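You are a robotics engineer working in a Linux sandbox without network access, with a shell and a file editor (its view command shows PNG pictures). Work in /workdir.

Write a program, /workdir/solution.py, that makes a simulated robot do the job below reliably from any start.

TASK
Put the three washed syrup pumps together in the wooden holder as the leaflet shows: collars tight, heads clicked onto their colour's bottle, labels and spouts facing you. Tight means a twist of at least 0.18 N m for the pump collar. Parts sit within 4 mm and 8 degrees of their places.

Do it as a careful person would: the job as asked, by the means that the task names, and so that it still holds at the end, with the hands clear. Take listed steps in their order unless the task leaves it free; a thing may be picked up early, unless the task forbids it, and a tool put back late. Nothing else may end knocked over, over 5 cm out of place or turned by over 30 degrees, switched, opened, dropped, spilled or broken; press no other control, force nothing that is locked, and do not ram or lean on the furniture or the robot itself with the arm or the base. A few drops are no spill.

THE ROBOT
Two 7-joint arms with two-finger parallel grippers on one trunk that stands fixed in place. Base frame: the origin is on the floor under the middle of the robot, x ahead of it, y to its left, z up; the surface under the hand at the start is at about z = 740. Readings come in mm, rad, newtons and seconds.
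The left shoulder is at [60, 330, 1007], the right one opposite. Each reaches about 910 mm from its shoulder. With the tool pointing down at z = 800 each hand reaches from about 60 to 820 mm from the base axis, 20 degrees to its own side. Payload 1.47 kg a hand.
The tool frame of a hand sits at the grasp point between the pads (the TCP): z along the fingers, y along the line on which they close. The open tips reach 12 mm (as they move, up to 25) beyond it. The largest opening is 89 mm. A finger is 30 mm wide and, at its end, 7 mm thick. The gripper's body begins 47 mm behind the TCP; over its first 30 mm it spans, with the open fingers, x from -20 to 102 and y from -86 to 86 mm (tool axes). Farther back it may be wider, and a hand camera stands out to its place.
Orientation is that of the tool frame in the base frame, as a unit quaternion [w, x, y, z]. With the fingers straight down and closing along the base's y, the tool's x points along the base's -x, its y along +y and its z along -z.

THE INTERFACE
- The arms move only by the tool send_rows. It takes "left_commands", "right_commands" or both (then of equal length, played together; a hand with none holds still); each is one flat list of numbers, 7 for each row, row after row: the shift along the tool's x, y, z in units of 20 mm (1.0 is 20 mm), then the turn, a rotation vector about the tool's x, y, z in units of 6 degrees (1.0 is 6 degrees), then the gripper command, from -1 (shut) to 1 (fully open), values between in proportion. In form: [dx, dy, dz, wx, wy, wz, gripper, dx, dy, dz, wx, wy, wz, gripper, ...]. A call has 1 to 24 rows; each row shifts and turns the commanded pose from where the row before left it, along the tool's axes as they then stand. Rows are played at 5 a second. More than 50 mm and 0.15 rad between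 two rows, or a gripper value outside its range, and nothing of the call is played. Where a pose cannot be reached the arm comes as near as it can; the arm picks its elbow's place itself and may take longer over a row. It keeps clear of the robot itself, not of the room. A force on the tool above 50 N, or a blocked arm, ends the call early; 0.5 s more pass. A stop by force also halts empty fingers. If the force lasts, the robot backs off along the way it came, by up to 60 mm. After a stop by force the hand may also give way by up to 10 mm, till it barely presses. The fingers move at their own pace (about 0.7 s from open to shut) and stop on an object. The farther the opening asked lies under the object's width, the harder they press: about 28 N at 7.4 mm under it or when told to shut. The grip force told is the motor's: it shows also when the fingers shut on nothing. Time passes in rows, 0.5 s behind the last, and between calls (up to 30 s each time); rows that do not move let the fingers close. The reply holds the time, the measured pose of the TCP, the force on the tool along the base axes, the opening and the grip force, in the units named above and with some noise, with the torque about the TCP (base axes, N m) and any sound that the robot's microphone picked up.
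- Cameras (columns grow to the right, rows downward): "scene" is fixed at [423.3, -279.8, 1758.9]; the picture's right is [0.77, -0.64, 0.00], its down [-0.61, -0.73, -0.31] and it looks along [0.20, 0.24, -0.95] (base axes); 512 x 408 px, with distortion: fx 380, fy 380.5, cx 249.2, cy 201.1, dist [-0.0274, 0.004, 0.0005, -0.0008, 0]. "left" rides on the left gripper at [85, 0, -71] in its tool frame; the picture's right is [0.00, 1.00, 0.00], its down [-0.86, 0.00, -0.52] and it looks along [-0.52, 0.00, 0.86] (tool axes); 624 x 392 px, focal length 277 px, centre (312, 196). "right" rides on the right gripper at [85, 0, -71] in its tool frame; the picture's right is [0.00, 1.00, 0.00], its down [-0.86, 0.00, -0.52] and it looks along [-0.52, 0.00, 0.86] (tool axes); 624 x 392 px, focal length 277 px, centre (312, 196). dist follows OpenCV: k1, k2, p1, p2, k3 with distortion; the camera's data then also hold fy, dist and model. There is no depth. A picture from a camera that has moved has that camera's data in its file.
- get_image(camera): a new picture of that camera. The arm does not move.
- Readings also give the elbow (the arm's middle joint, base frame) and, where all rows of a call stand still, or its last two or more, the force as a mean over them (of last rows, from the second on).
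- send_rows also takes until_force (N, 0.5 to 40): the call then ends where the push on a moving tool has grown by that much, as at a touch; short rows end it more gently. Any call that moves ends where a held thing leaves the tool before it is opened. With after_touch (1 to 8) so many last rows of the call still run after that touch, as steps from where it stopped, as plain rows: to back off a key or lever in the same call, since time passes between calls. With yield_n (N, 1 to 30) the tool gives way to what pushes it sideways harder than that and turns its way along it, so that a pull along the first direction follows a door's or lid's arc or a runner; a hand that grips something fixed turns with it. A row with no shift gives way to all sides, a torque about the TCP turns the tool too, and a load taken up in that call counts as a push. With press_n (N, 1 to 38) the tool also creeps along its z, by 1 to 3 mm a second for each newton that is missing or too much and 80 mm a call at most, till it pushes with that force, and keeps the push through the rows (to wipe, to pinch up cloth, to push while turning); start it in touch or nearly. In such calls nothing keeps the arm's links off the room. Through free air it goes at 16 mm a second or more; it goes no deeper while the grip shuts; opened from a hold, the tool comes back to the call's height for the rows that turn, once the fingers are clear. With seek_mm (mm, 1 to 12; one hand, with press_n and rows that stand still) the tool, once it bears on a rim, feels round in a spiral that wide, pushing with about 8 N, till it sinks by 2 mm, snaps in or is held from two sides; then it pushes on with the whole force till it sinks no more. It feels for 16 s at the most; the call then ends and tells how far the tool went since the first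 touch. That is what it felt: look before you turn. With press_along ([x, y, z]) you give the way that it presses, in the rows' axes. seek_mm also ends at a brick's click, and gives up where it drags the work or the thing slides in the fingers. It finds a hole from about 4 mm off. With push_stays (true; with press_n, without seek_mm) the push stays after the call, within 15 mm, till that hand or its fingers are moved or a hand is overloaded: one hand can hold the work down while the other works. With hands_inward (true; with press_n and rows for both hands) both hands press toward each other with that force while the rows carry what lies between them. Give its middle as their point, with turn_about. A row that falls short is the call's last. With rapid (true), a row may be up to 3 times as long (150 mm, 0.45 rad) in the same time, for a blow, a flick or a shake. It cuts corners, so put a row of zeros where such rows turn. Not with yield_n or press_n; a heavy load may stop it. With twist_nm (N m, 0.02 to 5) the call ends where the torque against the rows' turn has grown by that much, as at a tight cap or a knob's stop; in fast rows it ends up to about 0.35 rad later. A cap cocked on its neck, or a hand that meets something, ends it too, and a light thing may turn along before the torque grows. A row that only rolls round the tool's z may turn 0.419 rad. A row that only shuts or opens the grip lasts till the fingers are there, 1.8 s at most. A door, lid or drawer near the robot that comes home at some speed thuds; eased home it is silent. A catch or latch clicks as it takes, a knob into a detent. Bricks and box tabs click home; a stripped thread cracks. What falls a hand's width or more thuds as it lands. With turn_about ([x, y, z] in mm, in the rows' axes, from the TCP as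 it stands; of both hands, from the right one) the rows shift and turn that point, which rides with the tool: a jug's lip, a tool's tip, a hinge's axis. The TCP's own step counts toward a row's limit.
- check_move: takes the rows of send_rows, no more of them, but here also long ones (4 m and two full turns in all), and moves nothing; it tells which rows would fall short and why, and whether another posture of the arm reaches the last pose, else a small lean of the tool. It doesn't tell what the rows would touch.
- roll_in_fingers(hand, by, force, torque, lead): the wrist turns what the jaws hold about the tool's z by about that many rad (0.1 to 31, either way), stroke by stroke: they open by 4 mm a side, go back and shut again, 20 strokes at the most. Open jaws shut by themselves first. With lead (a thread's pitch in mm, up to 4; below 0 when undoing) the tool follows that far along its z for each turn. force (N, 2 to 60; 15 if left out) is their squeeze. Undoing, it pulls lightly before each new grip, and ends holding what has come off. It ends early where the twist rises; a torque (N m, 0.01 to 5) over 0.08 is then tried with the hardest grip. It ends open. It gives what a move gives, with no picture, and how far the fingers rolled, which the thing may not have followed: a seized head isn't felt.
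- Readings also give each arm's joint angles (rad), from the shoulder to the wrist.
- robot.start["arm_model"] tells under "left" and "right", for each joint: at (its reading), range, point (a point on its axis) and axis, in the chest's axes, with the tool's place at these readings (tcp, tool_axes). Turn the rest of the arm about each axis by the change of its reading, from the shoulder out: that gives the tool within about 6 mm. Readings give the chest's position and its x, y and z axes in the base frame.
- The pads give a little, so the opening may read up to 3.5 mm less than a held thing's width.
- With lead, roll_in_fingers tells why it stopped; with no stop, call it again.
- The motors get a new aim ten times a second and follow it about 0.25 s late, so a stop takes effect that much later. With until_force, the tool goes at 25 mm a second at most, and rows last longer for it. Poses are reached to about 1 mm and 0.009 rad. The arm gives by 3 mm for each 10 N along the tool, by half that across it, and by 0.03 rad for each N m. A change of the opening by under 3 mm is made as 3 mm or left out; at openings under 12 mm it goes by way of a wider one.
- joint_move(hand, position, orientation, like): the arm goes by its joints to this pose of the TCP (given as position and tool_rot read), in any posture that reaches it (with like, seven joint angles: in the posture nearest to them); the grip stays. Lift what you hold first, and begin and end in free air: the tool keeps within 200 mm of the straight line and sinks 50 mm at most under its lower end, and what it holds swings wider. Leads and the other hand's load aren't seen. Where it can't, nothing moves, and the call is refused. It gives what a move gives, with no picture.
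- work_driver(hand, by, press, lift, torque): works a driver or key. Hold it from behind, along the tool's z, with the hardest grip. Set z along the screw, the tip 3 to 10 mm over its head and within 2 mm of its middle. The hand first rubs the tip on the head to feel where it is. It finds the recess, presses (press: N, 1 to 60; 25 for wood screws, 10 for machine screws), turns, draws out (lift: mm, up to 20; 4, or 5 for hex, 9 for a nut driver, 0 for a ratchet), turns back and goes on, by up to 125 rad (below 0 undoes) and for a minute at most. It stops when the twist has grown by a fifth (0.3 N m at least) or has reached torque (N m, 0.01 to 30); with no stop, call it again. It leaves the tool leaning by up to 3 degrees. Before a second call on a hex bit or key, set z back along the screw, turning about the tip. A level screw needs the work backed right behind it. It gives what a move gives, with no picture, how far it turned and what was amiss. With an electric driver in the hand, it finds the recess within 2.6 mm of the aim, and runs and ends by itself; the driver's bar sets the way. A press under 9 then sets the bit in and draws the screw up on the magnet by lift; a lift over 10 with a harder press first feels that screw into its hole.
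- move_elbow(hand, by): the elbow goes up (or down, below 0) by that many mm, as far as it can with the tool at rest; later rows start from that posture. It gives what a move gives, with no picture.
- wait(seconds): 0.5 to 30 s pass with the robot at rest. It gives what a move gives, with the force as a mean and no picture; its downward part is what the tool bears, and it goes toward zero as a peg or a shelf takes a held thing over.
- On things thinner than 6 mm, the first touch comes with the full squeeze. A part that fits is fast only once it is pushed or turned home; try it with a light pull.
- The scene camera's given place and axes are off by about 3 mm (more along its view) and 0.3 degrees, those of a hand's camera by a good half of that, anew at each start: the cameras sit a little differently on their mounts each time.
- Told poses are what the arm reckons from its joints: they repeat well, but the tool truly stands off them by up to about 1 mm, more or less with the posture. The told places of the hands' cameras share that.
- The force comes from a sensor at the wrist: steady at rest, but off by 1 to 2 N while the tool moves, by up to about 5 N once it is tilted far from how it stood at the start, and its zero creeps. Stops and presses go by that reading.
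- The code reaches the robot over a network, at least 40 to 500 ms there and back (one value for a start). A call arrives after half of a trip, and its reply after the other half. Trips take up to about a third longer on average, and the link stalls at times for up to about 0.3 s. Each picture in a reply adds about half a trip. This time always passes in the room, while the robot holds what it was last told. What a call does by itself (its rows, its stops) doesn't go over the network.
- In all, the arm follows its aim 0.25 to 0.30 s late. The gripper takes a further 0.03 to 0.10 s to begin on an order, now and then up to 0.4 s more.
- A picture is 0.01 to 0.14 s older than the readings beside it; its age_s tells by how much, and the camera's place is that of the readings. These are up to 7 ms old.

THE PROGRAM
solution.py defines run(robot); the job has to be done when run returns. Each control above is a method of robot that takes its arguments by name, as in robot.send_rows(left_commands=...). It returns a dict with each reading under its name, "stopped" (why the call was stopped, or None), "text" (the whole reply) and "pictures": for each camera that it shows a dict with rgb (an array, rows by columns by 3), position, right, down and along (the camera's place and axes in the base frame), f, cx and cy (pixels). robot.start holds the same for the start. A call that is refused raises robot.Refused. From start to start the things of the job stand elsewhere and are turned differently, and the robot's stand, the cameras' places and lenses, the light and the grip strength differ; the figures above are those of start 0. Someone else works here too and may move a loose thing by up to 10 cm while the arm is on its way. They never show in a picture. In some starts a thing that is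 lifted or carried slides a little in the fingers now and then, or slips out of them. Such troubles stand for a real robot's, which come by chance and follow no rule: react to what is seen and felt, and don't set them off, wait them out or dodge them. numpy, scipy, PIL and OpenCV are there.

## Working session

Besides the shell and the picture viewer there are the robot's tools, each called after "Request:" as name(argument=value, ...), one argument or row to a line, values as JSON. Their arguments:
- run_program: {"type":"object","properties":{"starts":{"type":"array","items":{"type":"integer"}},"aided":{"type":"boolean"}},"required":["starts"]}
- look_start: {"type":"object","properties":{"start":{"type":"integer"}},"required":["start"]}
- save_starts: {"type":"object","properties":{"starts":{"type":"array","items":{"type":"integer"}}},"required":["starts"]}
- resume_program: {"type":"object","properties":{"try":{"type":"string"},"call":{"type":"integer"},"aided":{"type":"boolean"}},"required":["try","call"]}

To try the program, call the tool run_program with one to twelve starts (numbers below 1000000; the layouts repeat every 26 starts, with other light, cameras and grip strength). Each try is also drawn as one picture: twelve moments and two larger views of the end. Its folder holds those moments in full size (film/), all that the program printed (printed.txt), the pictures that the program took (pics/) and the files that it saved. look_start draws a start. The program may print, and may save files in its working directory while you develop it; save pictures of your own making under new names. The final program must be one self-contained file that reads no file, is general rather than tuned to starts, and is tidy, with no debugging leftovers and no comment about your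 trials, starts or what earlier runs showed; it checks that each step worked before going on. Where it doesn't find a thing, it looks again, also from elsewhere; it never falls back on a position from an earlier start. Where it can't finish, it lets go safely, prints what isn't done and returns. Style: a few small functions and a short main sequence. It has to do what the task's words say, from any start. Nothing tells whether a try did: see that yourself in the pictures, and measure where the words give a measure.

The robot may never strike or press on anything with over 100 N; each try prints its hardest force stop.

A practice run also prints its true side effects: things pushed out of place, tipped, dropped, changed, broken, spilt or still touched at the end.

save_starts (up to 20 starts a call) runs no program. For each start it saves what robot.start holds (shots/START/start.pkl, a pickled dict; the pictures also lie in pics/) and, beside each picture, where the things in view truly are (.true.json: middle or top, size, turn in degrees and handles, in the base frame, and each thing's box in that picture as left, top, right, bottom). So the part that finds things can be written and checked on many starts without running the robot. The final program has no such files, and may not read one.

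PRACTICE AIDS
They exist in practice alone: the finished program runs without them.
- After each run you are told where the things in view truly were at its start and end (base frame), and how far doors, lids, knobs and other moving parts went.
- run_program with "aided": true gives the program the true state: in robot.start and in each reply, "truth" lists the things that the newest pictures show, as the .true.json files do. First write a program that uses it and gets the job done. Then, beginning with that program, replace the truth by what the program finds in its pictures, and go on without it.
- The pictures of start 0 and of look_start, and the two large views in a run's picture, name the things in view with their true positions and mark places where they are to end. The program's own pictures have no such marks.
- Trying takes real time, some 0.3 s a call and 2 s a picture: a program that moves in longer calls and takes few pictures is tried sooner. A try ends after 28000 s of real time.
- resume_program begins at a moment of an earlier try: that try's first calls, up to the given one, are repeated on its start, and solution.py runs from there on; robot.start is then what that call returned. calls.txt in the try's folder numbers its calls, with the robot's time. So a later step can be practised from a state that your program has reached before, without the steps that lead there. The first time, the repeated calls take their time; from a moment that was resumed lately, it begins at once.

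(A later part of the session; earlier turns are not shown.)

```bash
cd /workdir && cat src/e_view.py src/f_find.py src/f_findb.py
```

```text
# ---------------------------------------------------------------- pictures

# Each tone's span of hue, saturation and brightness, the table's brightness being 1.
TONES = {
    'red': ((-12, 8), (0.25, 1), (0.3, 9)), 'brown': ((8, 25), (0.22, 1), (0.12, 1.3)), 'wood': ((25, 38), (0.28, 1), (0.25, 9)),
    'yellow': ((38, 58), (0.3, 1), (0.35, 9)), 'green': ((100, 165), (0.17, 1), (0.25, 9)),
    'table': ((-180, 180), (0, 0.15), (0.65, 1.3)), 'grey': ((-180, 180), (0, 0.2), (0.3, 1.4)),
    'black': ((-180, 180), (0, 0.25), (0, 0.6)), 'white': ((-180, 180), (0, 0.14), (1.3, 9)),
}


def bodies_of(things):
    return [(thing.pose, solid) for thing in things for solid in SOLIDS[thing.kind]]


class View:
    """A picture from a hand's camera, with its colours told as multiples of the table's grey."""

    def __init__(self, picture, tool, opening, mount_error):
        self.focal, self.centre = picture['f'], np.array([picture['cx'], picture['cy']]) - 0.5
        self.camera = np.eye(4)
        self.camera[:3] = np.column_stack([picture[name] for name in ('right', 'down', 'along', 'position')])
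        self.camera = self.camera @ mount_error
        self.tool, self.fingers = tool, [(tool, solid) for solid in finger_solids(opening)]
        self.rgb = cv2.GaussianBlur(np.asarray(picture['rgb'], np.float32), (0, 0), 0.6)
        top = self.rgb.max(axis=2)
        greyish = (self.clear_of([]) > 0) & (np.ptp(self.rgb, axis=2) < 0.3 * top) & (top > 50)
        self.rgb /= np.median(self.rgb[greyish], axis=0)
        self.hsv = cv2.cvtColor(self.rgb, cv2.COLOR_RGB2HSV)
        self.hsv[..., 0] = wrap(self.hsv[..., 0])

    @property
    def eye(self):
        return self.camera[:3, 3]

    def project(self, points, nudge=np.eye(4)):
        back = np.linalg.inv(self.camera @ nudge).astype(points.dtype)
        local = points @ back[:3, :3].T + back[:3, 3]
        return self.centre + self.focal * local[..., :2] / np.maximum(local[..., 2:], 1)

    def shows(self, pixels, margin=3):
        return np.all(np.abs(pixels - self.centre) < self.centre - margin, axis=-1)

    def tone(self, name):
        if name == 'shaded':
            return self.shading()
        low, high = np.array(TONES[name], float).T
        return np.float32(cv2.inRange(self.hsv, low, high) > 0)

    def shading(self):
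        """Toward 1 where a thin grey thing stands out: by its shading on the grey table, or as dark on white."""
        grey, value = cv2.erode(self.tone('grey'), np.ones((3, 3))), np.ascontiguousarray(self.hsv[..., 2])
        around = cv2.GaussianBlur(value * grey, (0, 0), 6) / (cv2.GaussianBlur(grey, (0, 0), 6) + 1e-3)
        unlike = grey * np.minimum(np.abs(value / (around + 1e-3) - 1), 0.12)
        on_white = cv2.morphologyEx(self.tone('white'), cv2.MORPH_CLOSE, np.ones((25, 25))) * self.tone('grey')
        return np.clip(cv2.GaussianBlur(unlike, (0, 0), 1.5) / 0.05 - 0.3, on_white, 1)

    def clear_of(self, things):
        """1 at the pixels that show neither the fingers nor these things."""
        clear = np.ones(self.rgb.shape[:2], np.float32)
        for pose, solid in self.fingers + bodies_of(things):
            cv2.fillConvexPoly(clear, cv2.convexHull(np.int32(self.project(apply(pose, solid.corners)))), 0)
        return cv2.erode(clear, np.ones((5, 5)))

    def sees(self, points, bodies):
        """Which of the points lie in the picture with nothing in front of them."""
        seen = self.shows(self.project(points))
        sight = points.mean(axis=0) - self.eye
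        for pose, solid in self.fingers + bodies:
            middle = apply(pose, solid.middle) - self.eye
            aside = np.linalg.norm(middle - sight * np.clip(middle @ sight / (sight @ sight), 0, 1))
            if seen.any() and aside < solid.radius + np.linalg.norm(np.ptp(points, axis=0)) / 2:
                back = np.linalg.inv(pose)
                seen[seen] = ~solid.hides(apply(back, points[seen]), apply(back, self.eye))
        return seen


def sample(image, pixels):
    pixels = np.float32(np.clip(pixels, -9, 9999))
    return cv2.remap(image, pixels[..., 0], pixels[..., 1], cv2.INTER_LINEAR)


# ---------------------------------------------------------------- fitting a shape to the edges in pictures

REACH = np.arange(-20, 20.25, 0.5)  # the pixels across an expected edge at which the real one is sought


def visible_edges(thing, view, bodies):
    """Points on the thing's edges as the view should show them, their directions in the picture, and their lengths."""
    eye = apply(np.linalg.inv(thing.pose), view.eye)
    lines = [solid.edges(eye) for solid in SOLIDS[thing.kind]] + [loop(hole) for hole in HOLES.get(thing.kind, [])]
    lines = apply(thing.pose, np.concatenate(lines))
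    spans = np.diff(view.project(lines), axis=1)[:, 0]
    lengths = np.linalg.norm(spans, axis=1) + 1e-6
    counts = np.ceil(np.minimum(lengths, 600) / 4).astype(int)
    index = np.repeat(np.arange(len(lines)), counts)
    share = np.concatenate([(np.arange(n) + 0.5) / n for n in counts])[:, None]
    points = lines[index, 0] * (1 - share) + lines[index, 1] * share
    seen = view.sees(points, bodies + bodies_of([thing]))
    index = index[seen]
    return points[seen], spans[index] / lengths[index, None], np.minimum(lengths / counts, 4)[index]


def edge_evidence(thing, view, bodies, pivot):
    """For each edge point: the contrast met across it, how it shifts with the thing and the camera, and its length."""
    points, along, lengths = visible_edges(thing, view, bodies)
    if len(points) < 8:
        return None
    pixels, across = view.project(points), along[:, ::-1] * [1, -1]
    scan = pixels[:, None] + REACH[:, None] * across[:, None]
    colours = sum(sample(view.rgb, scan + side * along[:, None]) for side in (-1.2, 0, 1.2)) / 3
    contrast = np.linalg.norm(np.gradient(colours, 0.5, axis=1), axis=2) * view.shows(scan, 1)
    contrast = gaussian_filter1d(contrast, 1, axis=1) / np.sqrt(colours.max(axis=2).mean(axis=1, keepdims=True) + 0.05)
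    steps = [nudged(by) for by in 0.1 * np.eye(6)]
    moved = [view.project(apply(pivot @ step @ np.linalg.inv(pivot), points)) for step in steps]
    moved += [view.project(points, step) for step in steps]
    return contrast, np.einsum('kij,ij->ik', np.array(moved) - pixels, across) / 0.1, lengths


def best_guess(contrast, shifts, lengths):
    """Tries many changes of pose, ever closer round the best, for the one that lays the most edge on contrast."""
    table, rows = np.minimum(contrast, 0.15) * lengths[:, None], np.arange(len(lengths))[:, None]
    dice, best = np.random.default_rng(0).normal(size=(400, shifts.shape[1])), np.zeros(shifts.shape[1])
    dice[0] = 0
    for scale, blur in ((1, 3), (0.5, 2), (0.25, 1)):
        tries = best + scale * dice
        columns = np.clip(np.round((shifts @ tries.T - REACH[0]) / 0.5), 0, len(REACH) - 1).astype(int)
        sums = gaussian_filter1d(table, blur, axis=1)[rows, columns].sum(axis=0)
        best = tries[np.argmax(sums * (1 - 0.01 * np.sum(tries ** 2, axis=1)))]
    return best


def nearest_edges(contrast, expected):
    """Where the clearest edge near each expected place lies, and how clear it is."""
    before, middle, after = contrast[:, :-2], contrast[:, 1:-1], contrast[:, 2:]
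    peaks = np.where((middle > before) & (middle >= after), middle, 0)
    columns = np.argmax(np.sqrt(peaks) * np.exp(-((REACH[1:-1] - expected[:, None]) / 2.5) ** 2), axis=1)
    a, b, c = (side[np.arange(len(columns)), columns] for side in (before, middle, after))
    return REACH[columns + 1] + 0.25 * (a - c) / np.minimum(a - 2 * b + c, -1e-6), b


def fit(thing, views, others, spread, pivot=None, camera_spread=np.zeros(6)):
    """Moves a thing onto its edges in the views, and scores it by the share of them that were found.

    spread tells how far it may be off along and about the axes of pivot: by default level ones through its middle.
    With camera_spread the views' camera is corrected too, and that correction is returned.
    """
    if pivot is None:
        pivot = frame(thing.middle)
    spreads, bodies = np.append(spread, camera_spread), bodies_of(others)
    start, so_far, correction, thing.score = thing.pose, np.zeros(12), np.eye(4), 0.0
    for round_ in range(3):
        evidence = [found for found in (edge_evidence(thing, view, bodies, pivot) for view in views) if found]
        if not evidence:
            break
        contrast, shifts, lengths = (np.concatenate(part) for part in zip(*evidence))
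        shifts = shifts * spreads
        change = np.zeros(12) if round_ else best_guess(contrast, shifts, lengths)
        for _ in range(4):
            places, clearness = nearest_edges(contrast, shifts @ change)
            misses = places - shifts @ change
            weights = 0.5 * lengths * np.clip(clearness / 0.06 - 0.25, 0, 1) / (1 + (misses / 0.7) ** 2) ** 2
            change = np.linalg.solve(shifts.T * weights @ shifts + np.eye(12), shifts.T * weights @ places - so_far)
        so_far += change
        thing.pose = pivot @ nudged((so_far * spreads)[:6]) @ np.linalg.inv(pivot) @ start
        thing.score = lengths @ ((np.abs(misses) < 1) & (clearness > 0.035)) / (lengths.sum() + 15)
        for view in views:
            view.camera = view.camera @ nudged((change * spreads)[6:])
        correction = correction @ nudged((change * spreads)[6:])
    return correction


# ---------------------------------------------------------------- finding things

CELL = 2.0
GRID = np.stack(np.meshgrid(np.arange(230, 960, CELL), np.arange(-760, 560, CELL), indexing='ij'), axis=-1)
# For each kind: its tone, the height at which to seek its outline, and the turn after which that outline repeats.
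SIGNS = {'holder': ('wood', 35, 180), 'rack': ('white', 24, 180), 'board': ('white', 12, 180), 'bottle': ('brown', 97, 90),
         'barrel': ('white', 139, 1), 'collar': ('black', 20, 1), 'head': (None, 18, 360)}
# The ways in which a kind may stand, other than upright on the table: the height of its origin, and its roll.
STANCES = {'barrel': [(14, 0)], 'piston': [(4, 0)], 'head': [(0, 0), (12, 0), (24, 180)]}
# How far a standing thing may be from where it is thought to be, along and about the base's axes.
SPREAD = {'bottle': (4, 4, 0.4, 0, 0, 8), 'barrel': (3, 3, 0.5, 0.5, 0.5, 0), 'piston': (2, 2, 0.4, 0.6, 0.6, 0),
          'collar': (4, 4, 0.4, 0, 0, 0), 'head': (4, 4, 1.5, 2, 2, 8),
          'holder': (4, 9, 0, 0, 0, 2), 'rack': (4, 4, 0, 0, 0, 3), 'board': (4, 4, 0, 0, 0, 3)}
FALLEN_SPREAD = (3, 3, 1, 2, 2, 5)
CAMERA_SPREAD = (1.2, 1.2, 2.5, 0.15, 0.15, 0.15)
FOUND, CONFIRMED = 0.5, 0.38  # the scores from which a thing counts as seen: anywhere, and where it was expected


def tone_from_above(views, tone, heights, hiding):
    """For each cell of level planes at these heights, the share of the views that show this tone there."""
    points = np.vstack([np.dstack([GRID, np.full(GRID.shape[:2], TABLE + height)]) for height in heights]).astype(np.float32)
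    shown, looks = 0, 0.3
    for view in views:
        pixels = view.project(points)
        clear = sample(view.clear_of(hiding), pixels)
        shown, looks = shown + clear * sample(view.tone(tone), pixels), looks + clear
    return np.split(shown / looks, len(heights))


def stencil(kind, pose):
    """Weights that sum to 1 over a thing's outline from above, and to -1 over a band round it."""
    half = int(max(np.abs(apply(pose, solid.corners)[:, :2]).max() for solid in SOLIDS[kind]) / CELL) + 8
    inside = np.zeros((2 * half + 1, 2 * half + 1), np.uint8)
    bores = HOLES[kind] if kind == 'barrel' else []
    for points, value in [(solid.corners, 1) for solid in SOLIDS[kind]] + [(bore, 0) for bore in bores]:
        cv2.fillConvexPoly(inside, cv2.convexHull(np.int32(16 * (half + apply(pose, points)[:, 1::-1] / CELL))), value, shift=4)
    band = cv2.dilate(inside, cv2.getStructuringElement(cv2.MORPH_ELLIPSE, (11, 11))) - inside
    return np.float32(inside / inside.sum() - band / band.sum())


def likely_places(kind, shares, period):
    """The level poses at which the kind's outline matches the tone best, and how well."""
    yaws = np.arange(-period // 2, period // 2, 6 if period == 180 else 10)
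    matches = np.array([cv2.filter2D(shares ** 1.5, -1, stencil(kind, frame(yaw=yaw))) for yaw in yaws])
    best = matches.max(axis=0)
    for _ in range(5):
        cell = np.unravel_index(np.argmax(best), best.shape)
        if best[cell] > 0.15:
            yield frame((*GRID[cell], TABLE), yaws[np.argmax(matches[:, cell[0], cell[1]])]), best[cell]
        best[np.linalg.norm(GRID - GRID[cell], axis=-1) < 35] = 0


def nearest_views(views, point, count=4):
    showing = [view for view in views if view.sees(point[None], [])[0]]
    return sorted(showing, key=lambda view: np.hypot(*(view.eye - point)[:2]))[:count]


def places_to_try(kind, colour, views, known):
    if kind == 'piston':
        return [(rack.pose @ frame((x, 0, 0)), 0) for rack in known if rack.kind == 'rack' for x in (-50, 0, 50)]
    tone, height, period = SIGNS[kind]
    hiding = {kind, 'bottle', 'leaflet', 'rack' if kind == 'board' else kind, 'stand' if kind != 'barrel' else kind}
    shares, = tone_from_above(views, tone or colour, [height], [thing for thing in known if thing.kind in hiding])
    return likely_places(kind, shares, period)


def find(kind, colour, views, known):
    """The best match in the views for one more thing of this kind, or None."""
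    found = []
    for place, match in places_to_try(kind, colour, views, known):
        for lift, roll in STANCES.get(kind, [(0, 0)]):
            thing = Thing(kind, place @ frame((0, 0, lift), roll=roll), colour)
            fit(thing, nearest_views(views, thing.middle), known, SPREAD[kind])
            if thing.score > FOUND and all(gap(other.pose, thing.pose) > 20 for other in known if other.kind == kind):
                found.append((thing.score + match, thing))
        if any(thing.score > 0.8 for _, thing in found):
            break
    return max(found, key=lambda pair: pair[0])[1] if found else None


def has_gone(thing, view, others):
    """Whether the view shows bare table where a thing should be."""
    solid = max(SOLIDS[thing.kind], key=lambda solid: np.ptp(solid.corners[:, 1]))
    points = apply(thing.pose, (solid.corners + solid.middle) / 2)
    return view.sees(points, bodies_of(others)).all() and sample(view.tone('table'), view.project(points[None])).mean() > 0.9


def read_label(bottle, views, others):
    """Where a view shows the label's coloured band, notes its colour and turns the bottle's frame toward it."""
    band, best = np.array([(24.5, y, z) for y in range(-12, 13, 4) for z in range(75, 88, 3)]), 0.1
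    for face, view in product([bottle.pose @ frame(yaw=yaw) for yaw in (0, 90, 180, 270)], views):
        points = apply(face, band)
        sight = view.eye - points.mean(axis=0)
        squareness = face[:3, 0] @ sight / np.linalg.norm(sight)
        if squareness > best and view.sees(points, bodies_of(others)).all():
            for colour in COLOURS:
                if sample(view.tone(colour), view.project(points[None])).mean() > 0.7:
                    best, bottle.colour, bottle.pose = squareness, colour, face


def stand_under(barrels):
    ends = max(product(barrels, barrels), key=lambda pair: gap(pair[0].pose, pair[1].pose))
    first, last = (barrel.pose[:3, 3] for barrel in ends)
    return Thing('stand', at_height(frame((first + last) / 2, np.degrees(np.arctan2(*(last - first)[1::-1]))), TABLE))


# ---------------------------------------------------------------- finding a part that lies anyhow

# For each kind: its tone, and what else shows that tone.
LIKENESS = {'bottle': ('brown', ()), 'barrel': ('white', ('stand', 'rack', 'board')), 'piston': ('shaded', ('barrel', 'collar', 'stand')),
            'collar': ('black', ()), 'head': (None, ('bottle',))}
LIKELY, SURE = 1.15, 1.5  # merits of a match, which is the sum of its edge score and its cover


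def likeness(kind, colour, known):
    """A kind's tone, and the known things that could be mistaken for it."""
    tone, alike = LIKENESS[kind]
    return tone or colour, [thing for thing in known if thing.kind in (kind, 'leaflet', *alike)]


def toned_places(kind, colour, views, known, near):
    """Guesses at a part's place, where the views agree that they show its tone; those near a given point come first."""
    heights, (tone, hiding) = (6, 14, 25, 38, 52, 70, 135, 170), likeness(kind, colour, known)
    shares = np.array([cv2.GaussianBlur(shares ** 2, (0, 0), 2) for shares in tone_from_above(views, tone, heights, hiding)])
    best = shares.max(axis=0) / (1 + np.sum((GRID - near[:2]) ** 2, axis=-1) / 300 ** 2)
    for _ in range(8):
        cell = np.unravel_index(np.argmax(best), best.shape)
        if best[cell] > 0.08:
            height = heights[np.argmax(shares[:, cell[0], cell[1]])]
            yield Thing(kind, frame((*GRID[cell], TABLE + height - HEIGHT[kind] / 2)), colour)
        best[np.linalg.norm(GRID - GRID[cell], axis=-1) < 40] = 0


class Cover:
    """Tells how much of a part's body would lie on its tone in some views."""

    def __init__(self, part, views, known):
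        tone, hiding = likeness(part.kind, part.colour, known)
        masks = [np.where(view.clear_of(hiding), view.tone(tone), np.float32(0.3)) for view in views]
        self.masks = [0.7 * cv2.GaussianBlur(mask, (0, 0), 1) + 0.3 * cv2.GaussianBlur(mask, (0, 0), 8) for mask in masks]
        self.part, self.views, self.dice = part, views, np.random.default_rng(0)
        solids = SOLIDS[part.kind]
        low, high = np.hstack([0.85 * solid.ends[:, self.dice.integers(36, size=48 // len(solids))]
                               + 0.15 * solid.ends.mean(axis=1, keepdims=True) for solid in solids])
        self.body = low + self.dice.random((len(low), 1)) * (high - low)

    def of(self, points):
        return np.mean([sample(mask, view.project(np.float32(points))) for view, mask in zip(self.views, self.masks)], axis=(0, 2))

    def best_poses(self, count=200):
        """Where random walks toward more cover end, the best first. They begin at the part's middle, turned anyhow."""
        half = UP * HEIGHT[self.part.kind] / 2
        turns, middles = Rotation.random(count, self.dice).as_matrix(), np.tile(self.part.middle, (count, 1))
        covers = np.zeros(count)
        for scale in np.geomspace(1, 0.05, 140):
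            turn = Rotation.from_rotvec(self.dice.normal(0, 0.4 * scale, (count, 3))).as_matrix() @ turns
            middle, points = middles + self.dice.normal(0, 9 * scale, (count, 3)), (self.body - half) @ turn.transpose(0, 2, 1)
            middle[:, 2] = np.maximum(middle[:, 2], TABLE + 1 - points[..., 2].min(axis=1))
            cover = self.of(points + middle[:, None])
            better = cover > covers
            turns[better], middles[better], covers[better] = turn[better], middle[better], cover[better]
        return [nudged((*middles[k], *Rotation.from_matrix(turns[k]).as_rotvec(degrees=True))) @ frame(-half)
                for k in np.argsort(-covers)]


def differ(kind, pose, other):
    marks = [(0, 0, 0), (0, 0, HEIGHT[kind])] + [(40, 0, 18)] * (kind == 'head')
    return np.linalg.norm(apply(pose, marks) - apply(other, marks), axis=1).max() > 10


def settle(thing):
    """Puts a part that seems to touch the table right on it."""
    if thing.corners[:, 2].min() < TABLE + 3 and thing.kind in HEIGHT:
        if is_upright(thing.pose) and thing.kind not in TOP_HEAVY:
            thing.pose = frame((*thing.middle[:2], TABLE), yaw_of(thing.pose))
        elif not is_upright(thing.pose):
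            thing.pose = shifted(thing.pose, UP * (TABLE - thing.corners[:, 2].min()))


def match_near(guess, views, known, tries=4):
    """The best match in the views for a part that lies anyhow near a guess, with its merit."""
    kind, cover, poses, matches = guess.kind, Cover(guess, views, known), [], [(0, Thing(guess.kind, guess.pose))]
    for pose in [guess.pose] + cover.best_poses():
        if len(poses) < 2 * tries and all(differ(kind, pose, other) for other in poses):
            poses += [pose, pose @ frame(UP * HEIGHT[kind], roll=180)]
    for thing in (Thing(kind, pose, guess.colour) for pose in poses):
        for _ in range(2):
            fit(thing, views, known, (3, 3, 3, 6, 6, 6))
        sunk = distances(thing.middle[None], np.vstack([TABLE_BLOCK, blocks_of(known)])).min() < 0
        if all(np.linalg.norm(other.middle - thing.middle) > 12 for other in known if other.kind == kind):
            matches.append((thing.score + cover.of(apply(thing.pose, cover.body)[None])[0] - 0.3 * sunk, thing))
    return max(matches, key=lambda match: match[0])


def viewpoints(part, others):
    """A hand, and poses from which it sees a part close by and from several sides."""
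    side, site, poses = min(SHOULDER, key=lambda side: np.linalg.norm(SHOULDER[side] - part.middle)), Site(part, others), []
    for quarter in outward(side, part.middle) + np.array([-120, -40, 40, 120]):
        choices = []
        for turn, lean, distance in product((0, -25, 25), (0, 20, 40, 55), (170, 210, 260, 310)):
            pose = tool_frame((0, 0, 0), quarter + turn, lean)
            pose = shifted(pose, part.middle - apply(pose, np.array([85, 0, -71]) + distance * np.array([-0.52, 0, 0.86])))
            if distance > 1.8 * HEIGHT[part.kind]:
                choices.append((2 * site.awkwardness(side, pose, WIDE) + distance / 5 + lean / 3 + abs(turn) / 10, pose))
        poses += [pose for cost, pose in sorted(choices, key=lambda choice: choice[0])[:1] if cost < np.inf]
    return side, poses
```

```bash
cd /workdir && ls runs | tail -40 | tr '\n' ' '; for d in runs/022_*; do echo "$d: $(grep -c . $d/printed.txt) $(head -3 $d/printed.txt | tr '\n' ' ' | cut -c1-200)"; done; cat t_plan.py; cat lg.sh
```

```text
014_start271 014_start272 014_start275 014_start277 014_start278 014_start280 014_start281 014_start283 014_start285 015_start302 016_start302 016_start303 016_start304 016_start305 017_start303 018_start303 019_start303 020_start305 021_start0 022_start312 022_start313 022_start314 022_start315 022_start316 022_start317 022_start318 022_start319 022_start320 022_start321 022_start322 022_start323 023_start0 023_start1 023_start11 023_start2 023_start3 023_start5 023_start7 023_start9 024_start0 runs/022_start312: 0 
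runs/022_start313: 0 
runs/022_start314: 0 
runs/022_start315: 1 Setback: the bottle slipped out of the fingers. 
runs/022_start316: 7 Setback: something is in the way of the collar. Setback: the left hand fell short by 144 mm. Setback: the left hand fell short by 34 mm. 
runs/022_start317: 0 
runs/022_start318: 6 Setback: the collar is not where it was. Setback: the head slipped out of the fingers. Setback: there is no way to take the head. 
runs/022_start319: 0 
runs/022_start320: 7 Setback: the bottle slipped out of the fingers. Setback: a bottle is not to be seen. Setback: a bottle is not to be seen. 
runs/022_start321: 0 
runs/022_start322: 0 
runs/022_start323: 9 Setback: the collar is not where it was. Setback: the collar slipped out of the fingers. Setback: the collar would not go in. 
"""Planner check without the robot: parts are teleported."""
import sys,time,numpy as np,core,truthlay
from core import *
np.set_printoptions(precision=0,suppress=True)
class FakeHand:
    def __init__(s,side): s.side=side;s.part=None
    def rise(s,by): pass
    def let_go(s): s.part=None
class Fake(Bench):
    def __init__(s,T):
        s.things=T;s.holder=[t for t in T if t.kind=='holder'][0];s.pumps={c:[] for c in COLOURS};s.hands={k:FakeHand(k) for k in SHOULDER};s.right=s.hands['right'];s.left=s.hands['left'];s.log=[];s.bare=None
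    def take(s,part,grip):
        h=s.hands[grip.side];h.part,h.grip=part,grip;P=part.pose@grip.offset;site=Site(part,s.others(part))
        room=clearance(grip.side,P,grip.opening,site.blocks,site.own);s.last=f'{part.kind[:3]}{(part.colour or " ")[0]}:{grip.side[0]} c{grip.cost:.0f} l{tool_angles(P)[1]:.0f} w{grip.width:.0f} r{room:.0f}'
        if grip.cost>30 or room<7: s.log.append(s.last)
    def set_down(s,hand,pose): hand.part.pose=pose;hand.part=None;s.relays+=1
    def hand_over(s):
        part=s.left.part;s.left.part=None;s.right.part=part;s.right.grip=taking_grip(part.kind,s.left.grip);part.pose=MEETING;s.log.append('HO '+s.last)
        s.right.origin=frame(free_spots(s.others(part),MEETING[:3,3])[0],-tool_angles(s.right.grip.offset)[0])
    def examine(s,part): return 2
def insert(b,colour):
    p=b.right.part;seat=b.seat(p.kind,colour);c,t=Site(Thing(p.kind,seat),b.others(p)).best_turn(b.right.grip);assert c<np.inf;p.pose=seat
core.insert=insert
for n in ('click_on','tighten','inspect','find_label','straighten'): setattr(core,n,lambda *a:None)
def shuffle(T,rng):
    for _ in range(300):
        t=rng.choice([t for t in T if t.kind in('bottle','collar','head') and t.pose[2,3]<745]);a=rng.uniform(0,7);P=shifted(t.pose,rng.uniform(30,100)*np.array([np.cos(a),np.sin(a),0]))@frame(yaw=rng.uniform(-30,30))
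        pts=apply(P,np.vstack([s.corners for s in SOLIDS[t.kind]]));pts[:,2]=741
        if distances(pts,blocks_of([o for o in T if o is not t])).min()>15 and 320<P[0,3]<850: t.pose=P;return
if __name__=='__main__':
  for s in range(int(sys.argv[1]),int(sys.argv[2]),2):
    T=truthlay.layout(s);rng=np.random.default_rng(s)
    if s>=26:
        for _ in range(2): shuffle(T,rng)
    b=Fake(T);b.relays=0;t0=time.time()
    try: assemble(b);r='ok'
    except Trouble as e: r=f'FAIL {e} '+str([(t.kind,t.pose[:2,3]-b.holder.pose[:2,3],round(yaw_of(t.pose))) for t in b.loose(*KINDS)][-3:])
    print(s,r,b.relays,f'{time.time()-t0:.0f}s',' | '.join(b.log),flush=True)
#!/bin/bash
# lg.sh RUN before after : context of the first troubles
f=$(ls -d /workdir/runs/$1*|tail -1)/log.txt
grep -v '^\S* \S*  *! None *$' $f | grep -B${2:-6} -A${3:-0} -m${4:-1} TROUBLE | cut -c1-170
```

Request:
run_program(
  starts=[316,318,320,323],
)

```text
start 316: the program ran to its end; ended at 1644 s after 707 calls; force stops 0; side effects: none; picture: runs/025_start316/film.png
truly, at the start (base frame, mm): vanilla pump bottle middle [464.0, 40.0, 803.0], turned 108.0 degrees; pump barrel middle [729.0, -170.0, 816.0], turned -70.0 degrees; pump piston middle [575.0, -268.0, 776.0], turned -117.0 degrees; cherry pump bottle middle [683.0, 274.0, 803.0], turned -71.0 degrees; pump barrel middle [746.0, -217.0, 816.0], turned -70.0 degrees; pump piston middle [552.0, -312.0, 776.0], turned -117.0 degrees; mint pump bottle middle [390.0, 129.0, 803.0], turned -48.0 degrees; pump barrel middle [764.0, -264.0, 816.0], turned -70.0 degrees; pump piston middle [528.0, -356.0, 776.0], turned -117.0 degrees; pump collar middle [698.0, -39.0, 753.0], turned 18.0 degrees; yellow pump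 head middle [515.0, -134.0, 752.0], turned 84.0 degrees; pump collar middle [782.0, -17.0, 753.0], turned 8.0 degrees; red pump head middle [530.0, 324.0, 752.0], turned 177.0 degrees; pump collar middle [760.0, 189.0, 753.0], turned -145.0 degrees; green pump head middle [853.0, 242.0, 752.0], turned 122.0 degrees; peg board middle [580.0, 230.0, 756.0], turned -90.0 degrees
truly, at the end (base frame, mm): vanilla pump bottle middle [600.0, 40.0, 807.0], turned -89.0 degrees; cherry pump bottle middle [601.0, -49.0, 807.0], turned -90.0 degrees; mint pump bottle middle [601.0, -139.0, 807.0], turned -90.0 degrees; pump collar middle [601.0, -49.0, 868.0], turned -5.0 degrees; yellow pump head middle [582.0, 40.0, 913.0], turned -89.0 degrees; pump collar middle [601.0, -139.0, 868.0], turned -20.0 degrees; red pump head middle [583.0, -49.0, 913.0], turned -90.0 degrees; pump collar middle [600.0, 40.0, 868.0], turned -176.0 degrees; green pump head middle [582.0, -139.0, 913.0], turned -89.0 degrees
Setback: something is in the way of the collar.
Setback: the left hand was stopped: stopped in row 2 (left hand): the arm was blocked; the commanded pose is now the measured one.
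Setback: the collar is not where it was.

start 318: the program ran to its end; ended at 1139 s after 543 calls; force stops 0; side effects: none; picture: runs/025_start318/film.png
truly, at the start (base frame, mm): vanilla pump bottle middle [454.0, -14.0, 803.0], turned 93.0 degrees; pump barrel middle [719.0, -117.0, 816.0], turned -53.0 degrees; pump piston middle [487.0, -225.0, 776.0], turned -91.0 degrees; cherry pump bottle middle [730.0, 139.0, 803.0], turned -44.0 degrees; pump barrel middle [750.0, -157.0, 816.0], turned -53.0 degrees; pump piston middle [486.0, -275.0, 776.0], turned -91.0 degrees; mint pump bottle middle [601.0, 381.0, 803.0], turned -101.0 degrees; pump barrel middle [780.0, -197.0, 816.0], turned -53.0 degrees; pump piston middle [486.0, -325.0, 776.0], turned -91.0 degrees; pump collar middle [814.0, 156.0, 753.0], turned 140.0 degrees; yellow pump head middle [483.0, 158.0, 752.0], turned 18.0 degrees; pump collar middle [711.0, 51.0, 753.0], turned 175.0 degrees; red pump head middle [740.0, 339.0, 752.0], turned 101.0 degrees; pump collar middle [805.0, 42.0, 753.0], turned -25.0 degrees; green pump head middle [765.0, 270.0, 752.0], turned -12.0 degrees; peg board middle [580.0, 230.0, 756.0], turned -90.0 degrees
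truly, at the end (base frame, mm): vanilla pump bottle middle [600.0, 40.0, 807.0], turned -89.0 degrees; cherry pump bottle middle [600.0, -50.0, 807.0], turned -91.0 degrees; mint pump bottle middle [601.0, -139.0, 807.0], turned -90.0 degrees; pump collar middle [600.0, -50.0, 868.0], turned 93.0 degrees; yellow pump head middle [582.0, 41.0, 913.0], turned -90.0 degrees; pump collar middle [600.0, 40.0, 868.0], turned 146.0 degrees; red pump head middle [582.0, -50.0, 913.0], turned -89.0 degrees; pump collar middle [601.0, -139.0, 868.0], turned -53.0 degrees; green pump head middle [583.0, -140.0, 913.0], turned -89.0 degrees; piston holder middle [486.0, -275.0, 752.0], turned -91.0 degrees

start 320: the program ran to its end; ended at 3249 s after 1701 calls; force stops 1, the hardest at 59 N; side effects: sy head is still touched; picture: runs/025_start320/film.png
truly, at the start (base frame, mm): vanilla pump bottle middle [775.0, 11.0, 803.0], turned 180.0 degrees; pump barrel middle [699.0, -157.0, 816.0], turned -88.0 degrees; pump piston middle [437.0, -234.0, 776.0], turned -69.0 degrees; cherry pump bottle middle [625.0, 400.0, 803.0], turned 34.0 degrees; pump barrel middle [700.0, -207.0, 816.0], turned -88.0 degrees; pump piston middle [455.0, -281.0, 776.0], turned -69.0 degrees; mint pump bottle middle [653.0, 90.0, 803.0], turned -166.0 degrees; pump barrel middle [702.0, -257.0, 816.0], turned -88.0 degrees; pump piston middle [473.0, -328.0, 776.0], turned -69.0 degrees; pump collar middle [618.0, -116.0, 753.0], turned 110.0 degrees; yellow pump head middle [679.0, 2.0, 752.0], turned -169.0 degrees; pump collar middle [654.0, 186.0, 753.0], turned 139.0 degrees; red pump head middle [648.0, 324.0, 752.0], turned 107.0 degrees; pump collar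 middle [663.0, 267.0, 753.0], turned -177.0 degrees; green pump head middle [782.0, 137.0, 752.0], turned 179.0 degrees; piston holder middle [455.0, -281.0, 752.0], turned -69.0 degrees
truly, at the end (base frame, mm): vanilla pump bottle middle [550.0, 40.0, 807.0], turned -89.0 degrees; pump piston middle [551.0, -140.0, 881.0], turned -47.0 degrees; cherry pump bottle middle [549.0, -50.0, 807.0], turned -90.0 degrees; pump piston middle [549.0, -49.0, 881.0], turned -9.0 degrees; mint pump bottle middle [551.0, -139.0, 807.0], turned -90.0 degrees; pump collar middle [549.0, -50.0, 868.0], turned -148.0 degrees; yellow pump head middle [532.0, 40.0, 913.0], turned -90.0 degrees; pump collar middle [550.0, 40.0, 868.0], turned -153.0 degrees; red pump head middle [99.0, 436.0, 750.0], turned -19.0 degrees; pump collar middle [551.0, -139.0, 868.0], turned 162.0 degrees; green pump head middle [533.0, -139.0, 913.0], turned -91.0 degrees; piston holder middle [455.0, -281.0, 752.0], turned -69.0 degrees
Setback: the collar slipped out of the fingers.
Setback: the head slipped out of the fingers.
Setback: it found no way there; nothing moved.
Setback: it found no way there; nothing moved.
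Setback: the head slipped out of the fingers.
Setback: the head slipped out of the fingers.
Setback: the left hand was stopped: stopped in row 2 (left hand): the force on the tool passed its limit at 59 N (the readings are from after the stop); the commanded pose is now the measured one.
Setback: a head is not to be seen.
Setback: a head is not to be seen.
Setback: a head is not to be seen.
Setback: a head is not to be seen.
Setback: a head is not to be seen.
Setback: a head is not to be seen.
Setback: a head is not to be seen.
Not done: the red pump lacks its head.

start 323: the program ran to its end; ended at 2533 s after 1419 calls; force stops 0; side effects: none; picture: runs/025_start323/film.png
truly, at the start (base frame, mm): vanilla pump bottle middle [729.0, -222.0, 803.0], turned 98.0 degrees; pump barrel middle [726.0, -312.0, 816.0], turned -83.0 degrees; pump piston middle [581.0, -466.0, 776.0], turned -118.0 degrees; cherry pump bottle middle [664.0, -66.0, 803.0], turned 122.0 degrees; pump barrel middle [732.0, -361.0, 816.0], turned -83.0 degrees; pump piston middle [558.0, -510.0, 776.0], turned -118.0 degrees; mint pump bottle middle [815.0, -142.0, 803.0], turned 133.0 degrees; pump barrel middle [738.0, -411.0, 816.0], turned -83.0 degrees; pump piston middle [534.0, -554.0, 776.0], turned -118.0 degrees; pump collar middle [721.0, 38.0, 753.0], turned -106.0 degrees; yellow pump head middle [476.0, -180.0, 752.0], turned 2.0 degrees; pump collar middle [690.0, 128.0, 753.0], turned 107.0 degrees; red pump head middle [523.0, -55.0, 764.0], turned 21.0 degrees; pump collar middle [831.0, 54.0, 753.0], turned -16.0 degrees; green pump head middle [719.0, -158.0, 752.0], turned 81.0 degrees; peg board middle [485.0, -3.0, 756.0], turned -69.0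 degrees
truly, at the end (base frame, mm): vanilla pump bottle middle [600.0, -161.0, 807.0], turned -90.0 degrees; pump barrel middle [730.0, -310.0, 755.0], turned -95.0 degrees; pump piston middle [581.0, -466.0, 776.0], turned -118.0 degrees; cherry pump bottle middle [600.0, -250.0, 807.0], turned -90.0 degrees; pump barrel middle [600.0, -250.0, 816.0], turned -19.0 degrees; pump piston middle [558.0, -510.0, 776.0], turned -118.0 degrees; mint pump bottle middle [600.0, -340.0, 807.0], turned -91.0 degrees; pump barrel middle [600.0, -161.0, 816.0], turned 2.0 degrees; pump piston middle [534.0, -554.0, 776.0], turned -118.0 degrees; pump collar middle [721.0, 38.0, 753.0], turned -106.0 degrees; yellow pump head middle [450.0, -166.0, 750.0], turned -121.0 degrees; pump collar middle [690.0, 128.0, 753.0], turned 107.0 degrees; red pump head middle [520.0, -60.0, 760.0], turned -8.0 degrees; pump collar middle [831.0, 54.0, 753.0], turned -16.0 degrees; green pump head middle [719.0, -158.0, 752.0], turned 81.0 degrees; piston holder middle [558.0, -510.0, 752.0], turned -118.0 degrees
Setback: the bottle slipped out of the fingers.
Setback: the bottle does not come to hand.
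Setback: the bottle slipped out of the fingers.
Setback: it found no way there; nothing moved.
Setback: the bottle slipped out of the fingers.
Setback: the barrel slipped out of the fingers.
Setback: a barrel is not to be seen.
Setback: a barrel is not to be seen.
Setback: a barrel is not to be seen.
Setback: the right hand fell short by 19 mm.
Setback: a barrel is not to be seen.
Setback: a barrel is not to be seen.
Not done: the yellow pump lacks its piston, collar, head.
Not done: the red pump lacks its piston, collar, head.
Not done: the green pump lacks its barrel, piston, collar, head.
```

```bash
cd /workdir && grep -v '^\S* \S*  *! None *$' runs/025_start323/log.txt | grep -v ' find ' | awk '/TROUBLE/{c++} {print}' | grep -n -E 'TROUBLE|mount|relay|take |set_down|hand_over|search|hints|examine|posture|survey' | cut -c1-190 | head -90
```

```text
1:[1 4s]   posture left [ 300.  500. 1080.] [-0.5 -0.6 -0.1  2.3 -0.   1.5  0. ]
2:[2 8s]   posture right [ 300. -500. 1080.] [-0.5 -0.6 -0.1  2.3 -0.   1.5  0. ]
3:[2 8s] survey
6:[35 55s] mount bottle:None@[662.  -66.5 739.9]
8:[37 70s] take bottle:red@[662.6 -66.1 739.9] grip(right,w49,o69,c7)
9:[39 73s]   fit#4 take bottle 0.86 top [662.9 -65.9 866.1] d [0.4 0.2 0.1] r [ 0.   0.  -0.9] tilt 0.0 yaw 32
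10:[41 75s]   fit#5 take bottle 0.81 top [662.8 -65.6 866. ] d [-0.1  0.3 -0. ] r [ 0.   0.  -0.1] tilt 0.0 yaw 32
11:[41 75s]   fit#6 take bottle 0.85 top [662.9 -65.8 866.2] d [ 0.1 -0.3  0.2] r [0.  0.  0.2] tilt 0.0 yaw 32
16:[48 87s] TROUBLE the bottle slipped out of the fingers
18:[49 88s] survey
19:[75 124s]   fit#7 survey barrel 0.76 top [ 731.4 -360.8  879.1] d [0.5 0.2 0.4] r [-0.  -0.2  0. ] tilt 0.1 yaw -1
20:[75 124s]   fit#8 survey barrel 0.82 top [ 737.5 -410.6  879.2] d [ 0.3 -0.   0.2] r [0. 0. 0.] tilt 0.0 yaw -1
21:[75 124s]   fit#9 survey barrel 0.82 top [ 725.5 -311.6  878.7] d [ 1.  -0.2  0.4] r [ 0.1 -0.  -0. ] tilt 0.5 yaw -1
22:[75 124s]   fit#10 survey bottle 0.75 top [ 727.7 -221.8  865.7] d [ 0.4  0.3 -0.1] r [0.  0.  0.5] tilt 0.0 yaw 8
23:[75 124s]   fit#11 survey bottle 0.80 top [ 813.5 -141.3  866.3] d [ 0.5 -0.2 -0. ] r [ 0.   0.  -1.7] tilt 0.0 yaw -47
24:[75 124s]   fit#12 survey rack 0.98 top [ 557.3 -510.1  740. ] d [0.6 0.2 0. ] r [ 0.  0. -0.] tilt 0.0 yaw 62
25:[75 124s]   fit#13 survey board 0.82 top [484.1  -3.6 740. ] d [-0.2 -0.4  0. ] r [0.  0.  0.3] tilt 0.0 yaw -69
26:[75 124s]   fit#14 survey piston 0.84 top [ 534.2 -554.6  808.3] d [ 0.2 -0.   0.1] r [ 0. -0.  0.] tilt 0.3 yaw 62
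27:[75 124s]   fit#15 survey piston 0.81 top [ 581.  -465.8  808.1] d [0.3 0.2 0. ] r [ 0.1 -0.   0. ] tilt 0.1 yaw 62
28:[75 124s]   fit#16 survey piston 0.83 top [ 557.6 -510.2  808.3] d [0.2 0.2 0. ] r [ 0.1 -0.  -0. ] tilt 0.2 yaw 62
29:[75 124s]   fit#17 survey collar 0.93 top [719.5  37.3 766.6] d [-0.   0.  -0.1] r [0. 0. 0.] tilt 0.0 yaw -1
30:[75 124s]   fit#18 survey collar 0.95 top [829.7  53.8 766.3] d [ 0.4 -0.  -0.4] r [0. 0. 0.] tilt 0.0 yaw -1
31:[75 124s]   fit#19 survey collar 0.95 top [689.1 127.2 766.3] d [ 0.2  0.  -0.1] r [0. 0. 0.] tilt 0.0 yaw -1
32:[75 124s]   fit#20 survey head 0.87 top [ 473.8 -162.2  763.6] d [0.4 0.2 0.1] r [-0.2 -0.7  0. ] tilt 0.6 yaw -88
33:[75 124s]   fit#21 survey head 0.51 top [517.4 -45.2 776.4] d [ 2.6 -6.6  0.8] r [  1.   -0.8 -18. ] tilt 1.9 yaw -87
34:[75 124s]   fit#22 survey head 0.87 top [ 699.3 -155.1  764.1] d [-0.  -0.4 -0.2] r [-1.3  0.5  1.1] tilt 0.7 yaw -8
35:[101 160s] search bottle None
40:[113 200s]   examine#23 bottle guess [554.6 -71.2 774.1] -> [555.5 -69.7 774.5] merit 1.57 edge 0.70 tilt 84 views 6
41:[113 200s]   hints 1.63@[555. -71. 774.] 1.63@[555. -71. 774.] 1.61@[555. -70. 775.] 1.57@[555. -70. 775.] 1.57@[555. -70. 774.]
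42:[113 200s] mount bottle:red@[578.1 -11.2 765.7]
43:[113 200s] relay bottle:red@[578.1 -11.2 765.7] [ 599.  -249.9  744. ]
44:[113 200s] take bottle:red@[578.1 -11.2 765.7] grip(right,w49,o69,c39)
45:[115 209s]   fit#24 take bottle 0.82 top [ 533.1 -127.7  778. ] d [ 0.3  0.4 -0.2] r [1.4 0.2 0.1] tilt 85.5 yaw 158
46:[117 210s]   fit#25 take bottle 0.64 top [ 533.4 -127.6  776.3] d [0.3 0.1 0.4] r [ 0.7 -0.6  0.1] tilt 86.4 yaw 159
47:[117 210s]   fit#26 take bottle 0.70 top [ 533.5 -127.5  775.5] d [0.1 0.1 1.6] r [ 0.2 -0.7 -0. ] tilt 86.8 yaw 159
50:[124 220s] set_down right [443.  150.1 766.1]
59:[144 260s]   examine#28 bottle guess [379.8 151.2 766.1] -> [375.2 148.3 766.7] merit 1.64 edge 0.75 tilt 90 views 4
60:[144 260s] relay bottle:None@[438.1 151.7 764.7] [ 598.6 -159.9  744. ]
61:[144 260s] take bottle:None@[438.1 151.7 764.7] grip(left,w49,o69,c2)
62:[146 265s]   fit#29 take bottle 0.77 top [313.6 145.2 767. ] d [1.3 0.2 2.4] r [-0.4  1.1 -0. ] tilt 89.0 yaw 93
63:[148 267s]   fit#30 take bottle 0.76 top [313.2 144.7 766.9] d [-0.4 -0.5  0.2] r [-0.3  0.5  0. ] tilt 88.5 yaw 93
64:[148 267s]   fit#31 take bottle 0.76 top [313.4 144.9 767.3] d [ 0.2  0.1 -0.5] r [-0.1 -0.1  0. ] tilt 88.6 yaw 93
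67:[155 277s] hand_over
70:[159 286s]   posture left [ 450.2  -29.1 1127.7] [-1.1 -0.6  1.3  1.7  1.1  1.6  1.7]
71:[160 288s]   posture right [ 449.1 -174.9 1182.2] [ 0.6 -0.4 -0.6  2.1  0.9  1.4 -0.2]
76:[168 301s]   posture right [ 300. -500. 1080.] [-0.5 -0.6 -0.1  2.3 -0.   1.5  0. ]
77:[169 304s]   posture left [ 300.  500. 1080.] [-0.5 -0.6 -0.1  2.3 -0.   1.5  0. ]
79:[170 304s] set_down right [ 330.  -499.9  740. ]
88:[188 334s]   examine#35 bottle guess [ 331.8 -499.2  803. ] -> [ 331.2 -499.3  803. ] merit 1.59 edge 0.79 tilt 0 views 4
92:[195 351s] relay bottle:None@[ 331.5 -499.2  740.3] [ 598.6 -159.9  744. ]
93:[195 351s] take bottle:None@[ 331.5 -499.2  740.3] grip(right,w49,o69,c0)
94:[197 355s]   fit#39 take bottle 0.78 top [ 331.2 -499.1  866.1] d [-0.3  0.2 -0.2] r [ 0.   0.  -0.8] tilt 0.0 yaw 148
95:[199 356s]   fit#40 take bottle 0.92 top [ 331.4 -498.9  866.1] d [ 0.2  0.1 -0. ] r [0.  0.  0.3] tilt 0.0 yaw 148
96:[199 356s]   fit#41 take bottle 0.87 top [ 331.3 -499.   866. ] d [-0.1 -0.1 -0. ] r [0.  0.  0.1] tilt 0.0 yaw 148
99:[206 367s] set_down right [ 330.  -499.9  740. ]
107:[218 391s] relay bottle:None@[ 331.6 -500.9  740.1] [ 598.6 -159.9  744. ]
108:[218 391s] take bottle:None@[ 331.6 -500.9  740.1] grip(right,w49,o69,c0)
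109:[220 394s]   fit#46 take bottle 0.84 top [ 331.2 -500.2  865.8] d [ 0.   0.5 -0.2] r [ 0.   0.  -2.7] tilt 0.2 yaw 148
110:[222 396s]   fit#47 take bottle 0.84 top [ 331.2 -500.4  865.7] d [ 0.  -0.2 -0.1] r [ 0.  -0.   0.3] tilt 0.2 yaw 148
111:[222 396s]   fit#48 take bottle 0.84 top [ 331.1 -500.2  865.5] d [-0.1  0.2 -0.2] r [ 0.   0.  -0.2] tilt 0.2 yaw 148
114:[226 403s] set_down right [ 330.  -499.9  740. ]
122:[238 427s] relay bottle:None@[ 330.1 -501.4  740. ] [ 598.6 -159.9  744. ]
123:[238 427s] take bottle:None@[ 330.1 -501.4  740. ] grip(right,w49,o69,c0)
124:[240 430s]   fit#53 take bottle 0.85 top [ 329.9 -501.3  865.8] d [ 0.2  0.2 -0.2] r [-0.   0.  -2.2] tilt 0.2 yaw 148
125:[242 432s]   fit#54 take bottle 0.83 top [ 329.7 -501.2  865.8] d [-0.2  0.1 -0. ] r [ 0. -0.  0.] tilt 0.2 yaw 148
126:[242 432s]   fit#55 take bottle 0.85 top [ 329.7 -501.2  865.8] d [ 0.1 -0.  -0. ] r [ 0.   0.  -0.1] tilt 0.2 yaw 148
129:[249 442s] set_down right [ 330.  -499.9  740. ]
137:[264 469s] relay bottle:None@[ 331.2 -498.2  740.1] [ 598.6 -159.9  744. ]
138:[264 469s] take bottle:None@[ 331.2 -498.2  740.1] grip(right,w49,o69,c0)
139:[266 473s]   fit#60 take bottle 0.85 top [ 330.5 -498.2  865.9] d [-0.   0.1 -0.2] r [-0.  -0.  -3.4] tilt 0.3 yaw 147
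140:[268 474s]   fit#61 take bottle 0.88 top [ 330.6 -498.   865.9] d [ 0.1  0.2 -0. ] r [ 0.  -0.   0.4] tilt 0.3 yaw 147
141:[268 474s]   fit#62 take bottle 0.87 top [ 330.6 -498.1  865.9] d [-0.  -0.1  0. ] r [-0. -0.  0.] tilt 0.3 yaw 147
144:[274 484s] set_down right [ 330.  -499.9  740. ]
149:[282 498s] TROUBLE the bottle does not come to hand
150:[282 498s] survey
151:[308 532s]   fit#64 survey barrel 0.79 top [ 731.  -361.1  878.7] d [-0.4 -0.3 -0.5] r [ 0.1  0.2 -0. ] tilt 0.2 yaw -1
152:[308 532s]   fit#65 survey barrel 0.71 top [ 737.4 -410.7  879. ] d [-0.1 -0.1 -0.2] r [ 0.   0.2 -0. ] tilt 0.2 yaw -1
153:[308 532s]   fit#66 survey barrel 0.76 top [ 724.7 -311.5  878.2] d [-0.9  0.  -0.5] r [-0.  -0.1  0. ] tilt 0.4 yaw -1
154:[308 532s]   fit#67 survey bottle 0.82 top [ 727.5 -221.9  865.7] d [-0.2 -0.1 -0. ] r [ 0.   0.  -1.3] tilt 0.0 yaw 7
155:[308 532s]   fit#68 survey bottle 0.80 top [ 813.3 -140.9  866.4] d [-0.2  0.4  0.1] r [0.  0.  1.7] tilt 0.0 yaw -45
156:[308 532s]   fit#69 survey rack 0.97 top [ 556.8 -510.2  740. ] d [-0.5 -0.1  0. ] r [0. 0. 0.] tilt 0.0 yaw 62
157:[308 532s]   fit#70 survey board 0.80 top [484.3  -3.1 740. ] d [0.2 0.5 0. ] r [ 0.   0.  -0.4] tilt 0.0 yaw -69
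158:[308 532s]   fit#71 survey piston 0.84 top [ 534.  -554.6  808.5] d [-0.3 -0.   0.2] r [ 0.  -0.1 -0. ] tilt 0.3 yaw 62
159:[308 532s]   fit#72 survey piston 0.79 top [ 580.6 -466.2  808.2] d [-0.4 -0.4  0.1] r [-0.1 -0.1 -0. ] tilt 0.2 yaw 62
160:[308 532s]   fit#73 survey piston 0.78 top [ 557.4 -510.4  808.4] d [-0.2 -0.3  0.2] r [ 0.  -0.2  0. ] tilt 0.4 yaw 62
161:[308 532s]   fit#74 survey collar 0.95 top [719.5  37.5 766.6] d [0.  0.2 0.1] r [0. 0. 0.] tilt 0.0 yaw -1
162:[308 532s]   fit#75 survey collar 0.92 top [829.3  54.  766.6] d [-0.4  0.2  0.3] r [0. 0. 0.] tilt 0.0 yaw -1
163:[308 532s]   fit#76 survey collar 0.89 top [689.  127.3 766.4] d [-0.1  0.1  0.1] r [0. 0. 0.] tilt 0.0 yaw -1
164:[308 532s]   fit#77 survey head 0.91 top [ 473.4 -162.3  763.4] d [-0.4 -0.1 -0.1] r [-0.2  0.4 -0.1] tilt 0.6 yaw -88
165:[308 532s]   fit#78 survey head 0.65 top [519.  -45.2 775.7] d [ 1.6 -0.1 -0.7] r [  2.2  -1.1 -11.8] tilt 4.2 yaw -99
```

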